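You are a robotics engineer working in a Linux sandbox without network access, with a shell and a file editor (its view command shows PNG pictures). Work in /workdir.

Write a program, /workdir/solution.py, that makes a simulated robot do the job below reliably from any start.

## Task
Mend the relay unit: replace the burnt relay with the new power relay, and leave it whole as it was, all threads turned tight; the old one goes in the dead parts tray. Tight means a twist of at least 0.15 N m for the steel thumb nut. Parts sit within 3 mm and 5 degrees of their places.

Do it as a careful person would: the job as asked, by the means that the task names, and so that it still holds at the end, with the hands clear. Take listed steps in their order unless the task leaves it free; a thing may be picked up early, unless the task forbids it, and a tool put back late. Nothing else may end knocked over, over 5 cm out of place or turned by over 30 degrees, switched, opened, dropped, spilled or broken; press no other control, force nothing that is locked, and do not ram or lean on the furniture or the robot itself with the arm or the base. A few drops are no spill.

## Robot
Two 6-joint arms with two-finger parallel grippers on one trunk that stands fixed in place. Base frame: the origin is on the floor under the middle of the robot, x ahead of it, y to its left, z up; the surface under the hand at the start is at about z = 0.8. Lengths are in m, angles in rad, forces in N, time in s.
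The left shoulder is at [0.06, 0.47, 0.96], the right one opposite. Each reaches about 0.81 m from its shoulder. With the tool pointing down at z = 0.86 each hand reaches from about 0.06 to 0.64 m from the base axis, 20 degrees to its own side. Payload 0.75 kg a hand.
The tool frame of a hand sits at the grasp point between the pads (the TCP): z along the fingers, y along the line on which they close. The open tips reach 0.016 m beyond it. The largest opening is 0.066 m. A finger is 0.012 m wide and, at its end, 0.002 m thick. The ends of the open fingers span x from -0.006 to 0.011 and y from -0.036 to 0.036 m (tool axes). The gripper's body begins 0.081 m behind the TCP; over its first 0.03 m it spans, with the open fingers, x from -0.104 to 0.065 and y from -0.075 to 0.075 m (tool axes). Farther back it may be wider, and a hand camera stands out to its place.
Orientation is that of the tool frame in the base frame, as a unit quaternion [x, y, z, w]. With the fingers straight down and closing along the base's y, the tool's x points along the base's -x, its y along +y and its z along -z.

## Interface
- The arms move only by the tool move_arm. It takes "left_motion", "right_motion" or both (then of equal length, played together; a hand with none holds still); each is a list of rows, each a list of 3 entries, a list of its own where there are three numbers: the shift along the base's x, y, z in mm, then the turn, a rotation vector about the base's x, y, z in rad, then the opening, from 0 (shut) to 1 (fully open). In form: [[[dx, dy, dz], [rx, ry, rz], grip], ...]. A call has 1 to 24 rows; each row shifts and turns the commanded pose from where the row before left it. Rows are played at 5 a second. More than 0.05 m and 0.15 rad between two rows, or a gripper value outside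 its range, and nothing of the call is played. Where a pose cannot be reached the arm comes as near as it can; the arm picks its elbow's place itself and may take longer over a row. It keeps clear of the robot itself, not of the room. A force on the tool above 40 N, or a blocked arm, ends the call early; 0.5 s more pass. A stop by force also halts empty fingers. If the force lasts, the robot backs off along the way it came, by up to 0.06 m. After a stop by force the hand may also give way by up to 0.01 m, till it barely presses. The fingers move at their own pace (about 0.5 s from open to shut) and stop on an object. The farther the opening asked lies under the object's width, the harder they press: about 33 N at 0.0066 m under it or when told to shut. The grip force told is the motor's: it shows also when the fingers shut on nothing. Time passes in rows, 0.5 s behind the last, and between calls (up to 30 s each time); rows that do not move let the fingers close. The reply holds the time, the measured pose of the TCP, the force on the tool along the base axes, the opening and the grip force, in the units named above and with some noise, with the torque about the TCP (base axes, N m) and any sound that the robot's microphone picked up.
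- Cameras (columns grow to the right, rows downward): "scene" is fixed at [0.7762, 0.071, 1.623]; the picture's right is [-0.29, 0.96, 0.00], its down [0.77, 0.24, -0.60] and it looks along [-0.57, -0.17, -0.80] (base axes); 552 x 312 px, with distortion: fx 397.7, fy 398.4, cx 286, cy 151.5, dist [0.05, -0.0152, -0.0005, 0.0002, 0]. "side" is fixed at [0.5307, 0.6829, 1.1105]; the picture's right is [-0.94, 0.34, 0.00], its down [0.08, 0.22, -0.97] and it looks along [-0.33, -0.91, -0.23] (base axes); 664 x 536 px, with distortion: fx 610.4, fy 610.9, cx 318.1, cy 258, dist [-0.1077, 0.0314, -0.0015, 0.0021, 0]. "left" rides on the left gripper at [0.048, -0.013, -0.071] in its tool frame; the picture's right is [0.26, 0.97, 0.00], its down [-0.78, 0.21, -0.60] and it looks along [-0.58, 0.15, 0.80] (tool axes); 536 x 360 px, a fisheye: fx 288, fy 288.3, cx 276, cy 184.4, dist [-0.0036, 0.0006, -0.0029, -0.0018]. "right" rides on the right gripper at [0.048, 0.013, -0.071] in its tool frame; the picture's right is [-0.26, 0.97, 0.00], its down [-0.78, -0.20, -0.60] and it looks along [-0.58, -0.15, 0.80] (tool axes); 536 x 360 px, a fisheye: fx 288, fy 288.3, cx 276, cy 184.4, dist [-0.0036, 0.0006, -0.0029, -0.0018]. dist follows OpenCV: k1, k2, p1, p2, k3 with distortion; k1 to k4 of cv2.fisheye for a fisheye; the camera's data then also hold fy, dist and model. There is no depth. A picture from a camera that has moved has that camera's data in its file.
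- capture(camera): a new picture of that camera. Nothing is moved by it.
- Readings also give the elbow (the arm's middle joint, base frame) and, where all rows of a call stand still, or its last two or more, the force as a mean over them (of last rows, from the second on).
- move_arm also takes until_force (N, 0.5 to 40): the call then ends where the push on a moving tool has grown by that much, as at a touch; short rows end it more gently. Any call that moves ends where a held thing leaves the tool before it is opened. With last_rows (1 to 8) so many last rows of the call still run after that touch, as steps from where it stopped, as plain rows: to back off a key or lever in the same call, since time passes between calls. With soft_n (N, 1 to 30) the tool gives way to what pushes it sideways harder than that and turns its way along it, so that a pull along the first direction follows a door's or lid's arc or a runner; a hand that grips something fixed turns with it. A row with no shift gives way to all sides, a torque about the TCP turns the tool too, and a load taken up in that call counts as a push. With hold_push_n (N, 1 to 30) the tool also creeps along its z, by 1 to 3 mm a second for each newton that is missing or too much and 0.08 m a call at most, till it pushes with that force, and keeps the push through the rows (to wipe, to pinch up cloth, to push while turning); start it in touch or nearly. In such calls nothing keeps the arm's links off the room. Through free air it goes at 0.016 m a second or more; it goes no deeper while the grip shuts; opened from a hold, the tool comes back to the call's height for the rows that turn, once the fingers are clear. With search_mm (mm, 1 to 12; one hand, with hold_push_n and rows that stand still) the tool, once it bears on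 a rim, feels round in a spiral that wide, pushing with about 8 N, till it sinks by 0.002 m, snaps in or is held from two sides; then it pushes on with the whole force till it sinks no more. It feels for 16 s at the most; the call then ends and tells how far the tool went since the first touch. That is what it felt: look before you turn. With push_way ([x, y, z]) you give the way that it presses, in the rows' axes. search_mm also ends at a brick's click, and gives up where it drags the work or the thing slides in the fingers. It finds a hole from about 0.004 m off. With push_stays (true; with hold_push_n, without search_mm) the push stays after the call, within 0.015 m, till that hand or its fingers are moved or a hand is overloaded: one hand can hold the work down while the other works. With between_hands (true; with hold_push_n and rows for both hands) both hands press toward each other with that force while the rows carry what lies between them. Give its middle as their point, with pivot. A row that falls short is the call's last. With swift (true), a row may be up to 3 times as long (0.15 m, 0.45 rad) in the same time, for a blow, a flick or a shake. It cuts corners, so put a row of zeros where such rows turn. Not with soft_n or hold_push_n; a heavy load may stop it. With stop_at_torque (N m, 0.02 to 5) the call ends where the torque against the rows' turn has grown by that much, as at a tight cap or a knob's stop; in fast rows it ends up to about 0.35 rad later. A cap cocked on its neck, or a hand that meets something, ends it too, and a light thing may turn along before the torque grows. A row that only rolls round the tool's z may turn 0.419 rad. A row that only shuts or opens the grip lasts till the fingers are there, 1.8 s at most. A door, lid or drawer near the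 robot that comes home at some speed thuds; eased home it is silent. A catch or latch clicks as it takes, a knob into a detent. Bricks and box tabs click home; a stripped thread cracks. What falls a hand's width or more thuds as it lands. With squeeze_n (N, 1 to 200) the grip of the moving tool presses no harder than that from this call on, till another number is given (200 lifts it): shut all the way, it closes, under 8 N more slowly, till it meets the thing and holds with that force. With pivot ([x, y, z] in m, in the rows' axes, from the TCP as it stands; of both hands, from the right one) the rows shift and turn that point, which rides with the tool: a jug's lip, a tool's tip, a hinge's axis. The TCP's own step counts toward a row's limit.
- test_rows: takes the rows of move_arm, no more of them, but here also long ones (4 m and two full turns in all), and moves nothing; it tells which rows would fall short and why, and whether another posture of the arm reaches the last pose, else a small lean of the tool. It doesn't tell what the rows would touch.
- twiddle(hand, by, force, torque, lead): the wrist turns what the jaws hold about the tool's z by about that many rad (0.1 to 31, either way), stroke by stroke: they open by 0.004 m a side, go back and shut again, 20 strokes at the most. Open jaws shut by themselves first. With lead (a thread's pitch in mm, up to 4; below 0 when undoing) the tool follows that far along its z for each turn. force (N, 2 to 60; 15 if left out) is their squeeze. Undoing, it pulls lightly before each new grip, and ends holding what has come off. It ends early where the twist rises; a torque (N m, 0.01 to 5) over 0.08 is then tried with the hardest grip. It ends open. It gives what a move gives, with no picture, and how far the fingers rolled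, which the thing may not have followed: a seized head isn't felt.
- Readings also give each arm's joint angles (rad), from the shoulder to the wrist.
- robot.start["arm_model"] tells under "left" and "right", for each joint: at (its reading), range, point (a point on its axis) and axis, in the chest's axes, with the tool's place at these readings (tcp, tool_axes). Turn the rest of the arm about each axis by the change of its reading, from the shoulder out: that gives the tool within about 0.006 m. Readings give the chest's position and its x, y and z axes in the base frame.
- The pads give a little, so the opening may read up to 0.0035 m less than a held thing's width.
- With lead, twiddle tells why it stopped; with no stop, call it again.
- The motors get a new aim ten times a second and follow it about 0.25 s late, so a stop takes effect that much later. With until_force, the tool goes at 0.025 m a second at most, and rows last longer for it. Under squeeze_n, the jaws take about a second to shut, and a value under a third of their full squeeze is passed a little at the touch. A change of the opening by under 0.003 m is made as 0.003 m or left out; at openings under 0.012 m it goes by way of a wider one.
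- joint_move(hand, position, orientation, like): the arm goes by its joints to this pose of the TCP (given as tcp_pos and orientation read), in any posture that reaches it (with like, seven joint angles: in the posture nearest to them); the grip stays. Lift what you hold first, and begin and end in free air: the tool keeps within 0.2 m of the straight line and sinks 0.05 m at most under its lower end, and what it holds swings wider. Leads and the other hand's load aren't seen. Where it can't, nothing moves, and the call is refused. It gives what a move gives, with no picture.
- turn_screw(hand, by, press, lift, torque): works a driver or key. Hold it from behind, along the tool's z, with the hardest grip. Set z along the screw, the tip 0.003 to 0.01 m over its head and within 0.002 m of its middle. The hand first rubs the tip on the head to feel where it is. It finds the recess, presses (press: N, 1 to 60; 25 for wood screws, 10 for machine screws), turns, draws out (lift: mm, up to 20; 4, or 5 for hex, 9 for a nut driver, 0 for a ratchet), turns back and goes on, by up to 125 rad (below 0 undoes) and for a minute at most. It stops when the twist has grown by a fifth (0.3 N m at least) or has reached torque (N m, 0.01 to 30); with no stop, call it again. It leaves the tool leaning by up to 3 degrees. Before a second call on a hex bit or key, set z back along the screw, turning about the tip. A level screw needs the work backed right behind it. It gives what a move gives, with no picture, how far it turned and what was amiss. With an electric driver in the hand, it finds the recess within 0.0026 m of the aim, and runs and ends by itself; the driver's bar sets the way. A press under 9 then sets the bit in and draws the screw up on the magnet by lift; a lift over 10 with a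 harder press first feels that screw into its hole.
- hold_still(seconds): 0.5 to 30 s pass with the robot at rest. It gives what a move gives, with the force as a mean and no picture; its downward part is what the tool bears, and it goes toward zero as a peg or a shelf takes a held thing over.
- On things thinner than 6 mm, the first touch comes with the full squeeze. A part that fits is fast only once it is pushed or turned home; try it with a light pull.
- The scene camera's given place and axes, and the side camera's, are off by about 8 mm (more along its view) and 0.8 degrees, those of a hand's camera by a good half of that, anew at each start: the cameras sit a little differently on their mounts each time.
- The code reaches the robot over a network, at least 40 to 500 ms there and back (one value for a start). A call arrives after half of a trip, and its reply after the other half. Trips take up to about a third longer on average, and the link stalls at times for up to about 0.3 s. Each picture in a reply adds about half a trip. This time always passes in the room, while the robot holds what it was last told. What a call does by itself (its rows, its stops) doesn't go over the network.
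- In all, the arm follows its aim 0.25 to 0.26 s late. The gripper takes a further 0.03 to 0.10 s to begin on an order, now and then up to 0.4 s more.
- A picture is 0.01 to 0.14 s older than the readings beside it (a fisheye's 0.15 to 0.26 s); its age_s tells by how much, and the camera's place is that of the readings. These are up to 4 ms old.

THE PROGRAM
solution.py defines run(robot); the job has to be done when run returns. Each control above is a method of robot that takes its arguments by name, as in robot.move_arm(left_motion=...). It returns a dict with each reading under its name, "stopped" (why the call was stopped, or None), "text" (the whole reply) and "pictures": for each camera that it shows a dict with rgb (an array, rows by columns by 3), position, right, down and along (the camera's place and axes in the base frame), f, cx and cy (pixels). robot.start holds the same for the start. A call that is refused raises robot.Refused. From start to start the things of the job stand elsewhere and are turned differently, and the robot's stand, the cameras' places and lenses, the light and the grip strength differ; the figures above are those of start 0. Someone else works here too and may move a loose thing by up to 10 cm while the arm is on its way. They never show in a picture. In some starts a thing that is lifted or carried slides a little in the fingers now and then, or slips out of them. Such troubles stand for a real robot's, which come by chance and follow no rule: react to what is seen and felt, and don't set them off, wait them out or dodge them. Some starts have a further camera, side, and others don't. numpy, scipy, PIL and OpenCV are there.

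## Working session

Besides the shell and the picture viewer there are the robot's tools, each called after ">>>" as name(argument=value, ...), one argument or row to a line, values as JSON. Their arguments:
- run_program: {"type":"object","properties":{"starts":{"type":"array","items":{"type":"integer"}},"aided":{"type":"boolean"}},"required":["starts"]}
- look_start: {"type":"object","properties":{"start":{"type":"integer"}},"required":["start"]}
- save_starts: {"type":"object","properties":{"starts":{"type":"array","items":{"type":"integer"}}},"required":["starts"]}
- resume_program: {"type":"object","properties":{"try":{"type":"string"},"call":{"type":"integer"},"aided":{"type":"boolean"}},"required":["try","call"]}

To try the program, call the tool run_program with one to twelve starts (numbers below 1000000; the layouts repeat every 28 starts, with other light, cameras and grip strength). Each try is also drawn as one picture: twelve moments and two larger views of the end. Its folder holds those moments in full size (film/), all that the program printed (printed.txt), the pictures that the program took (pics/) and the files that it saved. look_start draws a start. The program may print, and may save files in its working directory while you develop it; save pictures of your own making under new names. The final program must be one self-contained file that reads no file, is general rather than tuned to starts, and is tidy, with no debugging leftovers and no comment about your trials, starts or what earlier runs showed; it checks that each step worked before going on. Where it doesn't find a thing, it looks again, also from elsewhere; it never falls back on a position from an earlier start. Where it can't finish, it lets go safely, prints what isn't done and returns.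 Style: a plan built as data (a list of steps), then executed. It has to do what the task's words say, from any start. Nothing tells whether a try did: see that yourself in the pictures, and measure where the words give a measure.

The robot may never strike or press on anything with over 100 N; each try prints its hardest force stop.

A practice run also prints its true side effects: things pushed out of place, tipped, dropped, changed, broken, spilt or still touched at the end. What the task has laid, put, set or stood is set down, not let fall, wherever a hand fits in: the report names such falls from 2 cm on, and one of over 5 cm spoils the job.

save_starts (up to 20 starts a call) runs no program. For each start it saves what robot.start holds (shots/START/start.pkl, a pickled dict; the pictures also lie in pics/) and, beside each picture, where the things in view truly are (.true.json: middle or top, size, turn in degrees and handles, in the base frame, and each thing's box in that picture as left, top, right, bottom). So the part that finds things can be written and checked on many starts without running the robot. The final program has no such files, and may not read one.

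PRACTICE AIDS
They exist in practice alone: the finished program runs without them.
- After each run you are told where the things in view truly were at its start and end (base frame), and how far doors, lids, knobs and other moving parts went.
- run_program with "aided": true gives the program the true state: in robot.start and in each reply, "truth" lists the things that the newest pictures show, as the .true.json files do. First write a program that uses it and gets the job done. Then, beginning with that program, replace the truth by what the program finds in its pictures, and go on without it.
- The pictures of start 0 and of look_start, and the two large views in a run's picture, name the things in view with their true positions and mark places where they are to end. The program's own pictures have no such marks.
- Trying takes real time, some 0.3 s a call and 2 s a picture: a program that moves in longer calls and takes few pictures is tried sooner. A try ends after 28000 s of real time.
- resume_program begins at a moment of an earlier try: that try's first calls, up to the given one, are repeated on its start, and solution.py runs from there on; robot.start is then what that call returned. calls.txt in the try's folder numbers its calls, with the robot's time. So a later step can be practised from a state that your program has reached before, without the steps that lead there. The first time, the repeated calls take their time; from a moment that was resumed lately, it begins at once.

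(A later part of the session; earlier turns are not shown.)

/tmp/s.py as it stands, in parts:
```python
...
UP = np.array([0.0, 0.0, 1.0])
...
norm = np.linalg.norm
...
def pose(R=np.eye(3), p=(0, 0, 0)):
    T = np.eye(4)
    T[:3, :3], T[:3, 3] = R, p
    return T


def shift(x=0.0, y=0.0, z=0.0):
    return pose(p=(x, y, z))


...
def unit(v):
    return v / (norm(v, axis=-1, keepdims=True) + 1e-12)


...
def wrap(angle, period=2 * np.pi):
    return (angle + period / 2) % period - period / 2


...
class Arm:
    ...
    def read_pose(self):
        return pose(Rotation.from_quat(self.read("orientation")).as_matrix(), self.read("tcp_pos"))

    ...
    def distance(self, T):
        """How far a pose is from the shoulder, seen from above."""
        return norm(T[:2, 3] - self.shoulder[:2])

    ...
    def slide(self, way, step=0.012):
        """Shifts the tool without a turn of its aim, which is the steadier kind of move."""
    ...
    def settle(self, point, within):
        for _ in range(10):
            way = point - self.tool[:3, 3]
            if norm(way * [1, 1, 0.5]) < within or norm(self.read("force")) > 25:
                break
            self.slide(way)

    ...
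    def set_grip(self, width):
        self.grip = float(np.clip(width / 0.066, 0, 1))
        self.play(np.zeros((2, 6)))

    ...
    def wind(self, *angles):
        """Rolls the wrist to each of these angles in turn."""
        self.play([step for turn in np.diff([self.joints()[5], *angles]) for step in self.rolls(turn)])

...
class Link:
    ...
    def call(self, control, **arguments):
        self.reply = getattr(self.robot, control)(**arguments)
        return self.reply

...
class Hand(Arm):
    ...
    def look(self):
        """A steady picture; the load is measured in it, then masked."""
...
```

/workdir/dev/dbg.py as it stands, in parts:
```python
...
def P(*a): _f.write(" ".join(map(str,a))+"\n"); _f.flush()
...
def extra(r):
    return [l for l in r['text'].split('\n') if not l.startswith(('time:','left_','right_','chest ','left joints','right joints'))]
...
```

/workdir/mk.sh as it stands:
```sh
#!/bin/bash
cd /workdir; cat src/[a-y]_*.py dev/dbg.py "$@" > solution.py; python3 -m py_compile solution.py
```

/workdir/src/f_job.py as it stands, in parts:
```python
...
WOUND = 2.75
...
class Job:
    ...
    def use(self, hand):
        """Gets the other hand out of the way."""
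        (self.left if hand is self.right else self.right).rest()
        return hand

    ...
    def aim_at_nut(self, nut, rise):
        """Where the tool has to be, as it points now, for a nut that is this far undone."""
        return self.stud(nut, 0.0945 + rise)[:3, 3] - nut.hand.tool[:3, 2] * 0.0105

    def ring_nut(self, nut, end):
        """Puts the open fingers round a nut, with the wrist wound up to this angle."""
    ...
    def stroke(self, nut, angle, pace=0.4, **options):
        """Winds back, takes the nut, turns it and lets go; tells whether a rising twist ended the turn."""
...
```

```bash
cd /workdir; cat > dev/x.py <<'E'
def yaw(self,nut):
    nut.hand.look(); S=self.link.robot.seen; p=self.stud(nut,0.09)[:3,3]
    n=sorted([t for t in S if 'nut' in t['name']],key=lambda t:norm(np.array(t['centre'][:2])-p[:2]))[0]; u=[t for t in S if t['name'] in('relay unit','unit cover')][0]
    return -wrap(n['yaw']-u['yaw'],360)
def twist_test(self):
    for nut in self.nuts:
        stud=self.unit.pose@shift(*nut.stud); nut.hand=min(self.hands,key=lambda hand:hand.distance(stud)); hand=self.use(nut.hand)
        self.ring_nut(nut,WOUND); out=['found %.0f'%yaw(self,nut)]
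        self.stroke(nut,-0.9); out.append('undone %.0f'%yaw(self,nut))
        for th in (0.08,0.12,0.15,0.165):
            for _ in range(4):
                r=self.stroke(nut,0.5,0.05,stop_at_torque=th); out.append('%s%.0f'%('*%.3f:'%th if r else '',yaw(self,nut)))
                if r: break
        for _ in range(3):
            self.stroke(nut,0.45,0.05); out.append('f%.0f'%yaw(self,nut))
        for th in (0.15,0.2):
            hand.wind(0); hand.settle(self.aim_at_nut(nut,0),0.001)
            r=self.link.call('twiddle',hand=hand.hand,by=0.4,torque=th,force=40); hand.axis=hand.read_pose()[:3,2]; hand.set_grip(0.037)
            out.append('tw%.2f %s %.0f'%(th,[x[:70] for x in extra(r) if x.startswith('stopped')],yaw(self,nut)))
        P('TW',hand.hand,*out); hand.slide(UP*0.03)
PLAN=[PLAN[0],('twist',twist_test)]
E
./mk.sh dev/wrap.py dev/x.py
```

```text
(no output)
```

>>> run_program(
  starts=[1,27,123,3],
  aided=true,
)

```text
start 1: the program ran to its end; ended at 519 s after 349 calls; force stops 0; side effects: none; picture: runs/052_start1/film.png
truly, at the start (base frame, m): relay unit middle [0.416, -0.08, 0.849], turned -72.0 degrees; unit cover middle [0.416, -0.08, 0.864], turned -72.0 degrees; power relay middle [0.477, -0.278, 0.822], turned 36.0 degrees; steel thumb nut middle [0.405, -0.01, 0.892], turned -72.0 degrees; steel thumb nut middle [0.449, -0.143, 0.892], turned -72.0 degrees; dead parts tray top [0.474, 0.116, 0.804], turned -84.0 degrees; dead parts tray middle [0.474, 0.116, 0.812], turned -84.0 degrees; relay holder middle [0.528, -0.267, 0.814], turned -118.0 degrees; jumper board middle [0.667, 0.017, 0.811], turned -73.0 degrees; edge connector adapter middle [0.65, -0.048, 0.804], turned -95.0 degrees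; 20-pin memory chip marked 006 middle [0.654, -0.099, 0.805], turned -102.0 degrees; 20-pin memory chip marked 005 middle [0.664, -0.1, 0.805], turned -112.0 degrees; clear relay middle [0.698, -0.058, 0.812], turned -83.0 degrees; tin signal modulator middle [0.678, -0.193, 0.813], turned -98.0 degrees; 16-pin memory chip middle [0.678, -0.104, 0.805], turned -98.0 degrees; red wire middle [0.681, -0.217, 0.803]
truly, at the end (base frame, m): relay unit middle [0.416, -0.08, 0.849], turned -72.0 degrees; unit cover middle [0.416, -0.08, 0.864], turned -72.0 degrees; power relay middle [0.477, -0.278, 0.822], turned 36.0 degrees; steel thumb nut middle [0.405, -0.01, 0.892], turned -93.0 degrees; steel thumb nut middle [0.449, -0.143, 0.892], turned -101.0 degrees; dead parts tray top [0.474, 0.116, 0.804], turned -84.0 degrees; relay holder middle [0.528, -0.267, 0.814], turned -118.0 degrees; 20-pin memory chip marked 006 middle [0.654, -0.099, 0.805], turned -102.0 degrees; 20-pin memory chip marked 005 middle [0.664, -0.1, 0.805], turned -112.0 degrees; edge connector adapter middle [0.65, -0.048, 0.804], turned -95.0 degrees; 16-pin memory chip middle [0.678, -0.104, 0.805], turned -98.0 degrees; tin signal modulator middle [0.678, -0.193, 0.813], turned -98.0 degrees; red wire middle [0.681, -0.217, 0.803]; orange wire middle [0.689, -0.216, 0.805]; slot cover middle [0.697, -0.128, 0.805], turned -59.0 degrees; blue wire middle [0.69, -0.231, 0.804]
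truly, parts that move: cell contact slider slides from 0 (shut) to 7 (open) mm: 0 at the start, 0 to 0 on the way, 0 at the end
Done #349 t519

start 27: the program ran to its end; ended at 484 s after 352 calls; force stops 0; side effects: none; picture: runs/052_start27/film.png
truly, at the start (base frame, m): relay unit middle [0.405, 0.0, 0.849], turned -108.0 degrees; unit cover middle [0.405, 0.0, 0.864], turned -108.0 degrees; power relay middle [0.38, -0.169, 0.814], turned -89.0 degrees; steel thumb nut middle [0.439, 0.063, 0.892], turned -108.0 degrees; steel thumb nut middle [0.394, -0.07, 0.892], turned -108.0 degrees; dead parts tray top [0.406, 0.22, 0.804], turned -117.0 degrees; relay holder middle [0.398, -0.235, 0.814], turned -95.0 degrees; dead parts tray middle [0.406, 0.22, 0.812], turned -117.0 degrees; tin signal modulator middle [0.578, -0.093, 0.813], turned -98.0 degrees; red wire middle [0.581, -0.117, 0.803]; 20-pin memory chip marked 006 middle [0.554, 0.001, 0.805], turned -102.0 degrees; orange wire middle [0.589, -0.116, 0.805]; blue wire middle [0.59, -0.131, 0.804]; jumper board middle [0.567, 0.117, 0.811], turned -73.0 degrees; 20-pin memory chip marked 005 middle [0.564, 0.0, 0.805], turned -112.0 degrees; black wire middle [0.601, -0.122, 0.807]
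truly, at the end (base frame, m): relay unit middle [0.405, 0.0, 0.849], turned -108.0 degrees; unit cover middle [0.405, 0.0, 0.864], turned -108.0 degrees; power relay middle [0.38, -0.169, 0.814], turned -89.0 degrees; steel thumb nut middle [0.438, 0.063, 0.892], turned -134.0 degrees; steel thumb nut middle [0.394, -0.07, 0.892], turned -136.0 degrees; dead parts tray top [0.406, 0.22, 0.804], turned -117.0 degrees; relay holder middle [0.398, -0.235, 0.814], turned -95.0 degrees; 20-pin memory chip marked 006 middle [0.554, 0.001, 0.805], turned -102.0 degrees; tin signal modulator middle [0.578, -0.093, 0.813], turned -98.0 degrees; 20-pin memory chip marked 005 middle [0.564, 0.0, 0.805], turned -112.0 degrees; red wire middle [0.581, -0.117, 0.803]; 16-pin memory chip middle [0.578, -0.004, 0.805], turned -98.0 degrees; edge connector adapter middle [0.55, 0.052, 0.804], turned -95.0 degrees; orange wire middle [0.589, -0.116, 0.805]; blue wire middle [0.59, -0.131, 0.804]; slot cover middle [0.597, -0.028, 0.805], turned -59.0 degrees
truly, parts that move: cell tester load key slides from 0 (shut) to 2 (open) mm: -0 at the start, -0 to -0 on the way, -0 at the end; cell contact slider slides from 0 (shut) to 7 (open) mm: 0 at the start, 0 to 0 on the way, 0 at the end; chip tester test key slides from 0 (shut) to 2 (open) mm: -0 at the start, -0 to -0 on the way, -0 at the end; chip tester power switch slides from 0 (shut) to 12 (open) mm: 0 at the start, 0 to 0 on the way, 0 at the end; test socket lid turns from 0 (shut) to 105 (open) degrees: -0 at the start, -0 to -0 on the way, -0 at the end
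Done #352 t484

start 123: the program ran to its end; ended at 433 s after 342 calls; force stops 0; side effects: none; picture: runs/052_start123/film.png
truly, at the start (base frame, m): relay unit middle [0.395, -0.003, 0.849], turned -89.0 degrees; unit cover middle [0.395, -0.003, 0.864], turned -89.0 degrees; power relay middle [0.459, -0.193, 0.819], turned 75.0 degrees; steel thumb nut middle [0.405, 0.068, 0.892], turned -89.0 degrees; steel thumb nut middle [0.408, -0.072, 0.892], turned -89.0 degrees; dead parts tray top [0.428, 0.239, 0.804], turned 39.0 degrees; dead parts tray middle [0.428, 0.239, 0.812], turned 39.0 degrees; relay holder middle [0.508, -0.156, 0.814], turned -90.0 degrees; edge connector adapter middle [0.6, 0.102, 0.804], turned -95.0 degrees; jumper board middle [0.617, 0.167, 0.811], turned -73.0 degrees; cell contact slider middle [0.6, -0.309, 0.839], slid to 0.0 (shut 0.0, open 0.007); 20-pin memory chip marked 006 middle [0.604, 0.051, 0.805], turned -102.0 degrees; tin signal modulator middle [0.628, -0.043, 0.813], turned -98.0 degrees; red wire middle [0.631, -0.067, 0.803]; 20-pin memory chip marked 005 middle [0.614, 0.05, 0.805], turned -112.0 degrees; blue wire middle [0.64, -0.081, 0.804]
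truly, at the end (base frame, m): relay unit middle [0.395, -0.003, 0.849], turned -89.0 degrees; unit cover middle [0.395, -0.003, 0.864], turned -89.0 degrees; power relay middle [0.459, -0.193, 0.819], turned 75.0 degrees; steel thumb nut middle [0.406, 0.068, 0.892], turned -117.0 degrees; steel thumb nut middle [0.408, -0.072, 0.892], turned -119.0 degrees; dead parts tray top [0.428, 0.239, 0.804], turned 39.0 degrees; relay holder middle [0.508, -0.156, 0.814], turned -90.0 degrees; tin signal modulator middle [0.628, -0.043, 0.813], turned -98.0 degrees; red wire middle [0.631, -0.067, 0.803]; orange wire middle [0.639, -0.066, 0.805]; 20-pin memory chip marked 006 middle [0.604, 0.051, 0.805], turned -102.0 degrees; blue wire middle [0.64, -0.081, 0.804]; 20-pin memory chip marked 005 middle [0.614, 0.05, 0.805], turned -112.0 degrees; black wire middle [0.651, -0.072, 0.807]; black wire middle [0.652, -0.084, 0.808]; 16-pin memory chip middle [0.628, 0.046, 0.805], turned -98.0 degrees
truly, parts that move: cell contact slider slides from 0 (shut) to 7 (open) mm: 0 at the start, 0 to 0 on the way, 0 at the end; chip tester test key slides from 0 (shut) to 2 (open) mm: -0 at the start, -0 to -0 on the way, -0 at the end; chip tester power switch slides from 0 (shut) to 12 (open) mm: 0 at the start, 0 to 0 on the way, 0 at the end; test socket lid turns from 0 (shut) to 105 (open) degrees: -0 at the start, -0 to -0 on the way, -0 at the end; cell tester load key slides from 0 (shut) to 2 (open) mm: -0 at the start, -0 to -0 on the way, -0 at the end
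Done #342 t432

start 3: the program ran to its end; ended at 460 s after 359 calls; force stops 0; side effects: none; picture: runs/052_start3/film.png
truly, at the start (base frame, m): relay unit middle [0.342, -0.055, 0.849], turned -109.0 degrees; unit cover middle [0.342, -0.055, 0.864], turned -109.0 degrees; power relay middle [0.433, -0.269, 0.833], turned -98.0 degrees; steel thumb nut middle [0.376, 0.007, 0.892], turned -109.0 degrees; steel thumb nut middle [0.33, -0.125, 0.892], turned -109.0 degrees; dead parts tray top [0.408, 0.168, 0.804], turned -118.0 degrees; dead parts tray middle [0.408, 0.168, 0.812], turned -118.0 degrees; relay holder middle [0.431, -0.269, 0.814], turned -98.0 degrees; jumper board middle [0.567, 0.067, 0.811], turned -73.0 degrees; edge connector adapter middle [0.55, 0.002, 0.804], turned -95.0 degrees; tin signal modulator middle [0.578, -0.143, 0.813], turned -98.0 degrees; 20-pin memory chip marked 006 middle [0.554, -0.049, 0.805], turned -102.0 degrees; red wire middle [0.581, -0.167, 0.803]; 20-pin memory chip marked 005 middle [0.564, -0.05, 0.805], turned -112.0 degrees; orange wire middle [0.589, -0.166, 0.805]; blue wire middle [0.59, -0.181, 0.804]
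truly, at the end (base frame, m): relay unit middle [0.341, -0.055, 0.849], turned -110.0 degrees; unit cover middle [0.341, -0.055, 0.864], turned -110.0 degrees; power relay middle [0.433, -0.269, 0.833], turned -98.0 degrees; steel thumb nut middle [0.376, 0.007, 0.892], turned -137.0 degrees; steel thumb nut middle [0.328, -0.125, 0.892], turned -141.0 degrees; dead parts tray top [0.408, 0.168, 0.804], turned -118.0 degrees; relay holder middle [0.431, -0.269, 0.814], turned -98.0 degrees; 20-pin memory chip marked 006 middle [0.554, -0.049, 0.805], turned -102.0 degrees; 20-pin memory chip marked 005 middle [0.564, -0.05, 0.805], turned -112.0 degrees; tin signal modulator middle [0.578, -0.143, 0.813], turned -98.0 degrees; red wire middle [0.581, -0.167, 0.803]; edge connector adapter middle [0.55, 0.002, 0.804], turned -95.0 degrees; 16-pin memory chip middle [0.578, -0.054, 0.805], turned -98.0 degrees; orange wire middle [0.589, -0.166, 0.805]; blue wire middle [0.59, -0.181, 0.804]; black wire middle [0.601, -0.172, 0.807]
truly, parts that move: cell contact slider slides from 0 (shut) to 7 (open) mm: 0 at the start, 0 to 0 on the way, 0 at the end; chip tester test key slides from 0 (shut) to 2 (open) mm: -0 at the start, -0 to -0 on the way, -0 at the end; chip tester power switch slides from 0 (shut) to 12 (open) mm: 0 at the start, 0 to 0 on the way, 0 at the end; test socket lid turns from 0 (shut) to 105 (open) degrees: -0 at the start, -0 to -0 on the way, -0 at the end; cell tester load key slides from 0 (shut) to 2 (open) mm: -0 at the start, -0 to -0 on the way, -0 at the end
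Done #359 t460
```

```bash
cd /workdir; grep -E "^TW|PRINT|Error" runs/052_*/log.txt | cut -c1-420
```

```text
runs/052_start1/log.txt:TW right found -0 undone -51 -23 5 *0.080:9 *0.120:13 *0.150:15 *0.165:17 f21 f21 f22 tw0.15 ['stopped: the force on the tool changed by as much as was asked; the co'] 22 tw0.20 [] 21
runs/052_start1/log.txt:TW right found -0 undone -52 -23 5 *0.080:19 *0.120:19 *0.150:20 *0.165:20 f27 f27 f28 tw0.15 ['stopped: the twist at the wrist rose to the torque asked for'] 28 tw0.20 ['stopped: the grip shut on nothing'] 29
runs/052_start1/log.txt:PRINT #349 t519 Done #349 t519 w 0.0225
runs/052_start123/log.txt:TW left found -0 undone -51 -22 6 *0.080:10 17 *0.120:21 *0.150:22 *0.165:22 f24 f26 f27 tw0.15 [] 27 tw0.20 [] 28
runs/052_start123/log.txt:TW right found -0 undone -51 -23 6 *0.080:20 *0.120:21 *0.150:22 *0.165:24 f28 f28 f29 tw0.15 ['stopped: the twist at the wrist rose to the torque asked for'] 30 tw0.20 ['stopped: the twist at the wrist rose to the torque asked for'] 30
runs/052_start123/log.txt:PRINT #342 t432 Done #342 t432 w 0.0224
runs/052_start27/log.txt:TW left found -0 undone -51 -23 4 *0.080:18 *0.120:16 *0.150:17 *0.165:19 f24 f25 f26 tw0.15 ['stopped: the twist at the wrist rose to the torque asked for'] 26 tw0.20 ['stopped: the twist at the wrist rose to the torque asked for'] 26
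runs/052_start27/log.txt:TW right found -0 undone -51 -22 6 *0.080:11 *0.120:21 *0.150:24 *0.165:25 f26 f27 f27 tw0.15 ['stopped: the twist at the wrist rose to the torque asked for'] 28 tw0.20 [] 28
runs/052_start27/log.txt:PRINT #352 t484 Done #352 t484 w 0.0219
runs/052_start3/log.txt:TW left found -0 undone -51 -23 6 *0.080:10 *0.120:13 *0.150:15 *0.165:20 f26 f27 f28 tw0.15 ['stopped: the twist at the wrist rose to the torque asked for'] 27 tw0.20 ['stopped: the twist at the wrist rose to the torque asked for'] 28
runs/052_start3/log.txt:TW right found -0 undone -51 -23 6 *0.080:10 *0.120:16 26 *0.150:26 27 *0.165:28 f28 f29 f30 tw0.15 ['stopped: the twist at the wrist rose to the torque asked for'] 30 tw0.20 ['stopped: the twist at the wrist rose to the torque asked for'] 31
runs/052_start3/log.txt:PRINT #359 t460 Done #359 t460 w 0.0223
```

```bash
cd /workdir; cp dev/x.py dev/x_twist.py; : > dev/x.py; ./mk.sh dev/wrap.py dev/x.py; cp -r src dev/src_051
```

```text
(no output)
```

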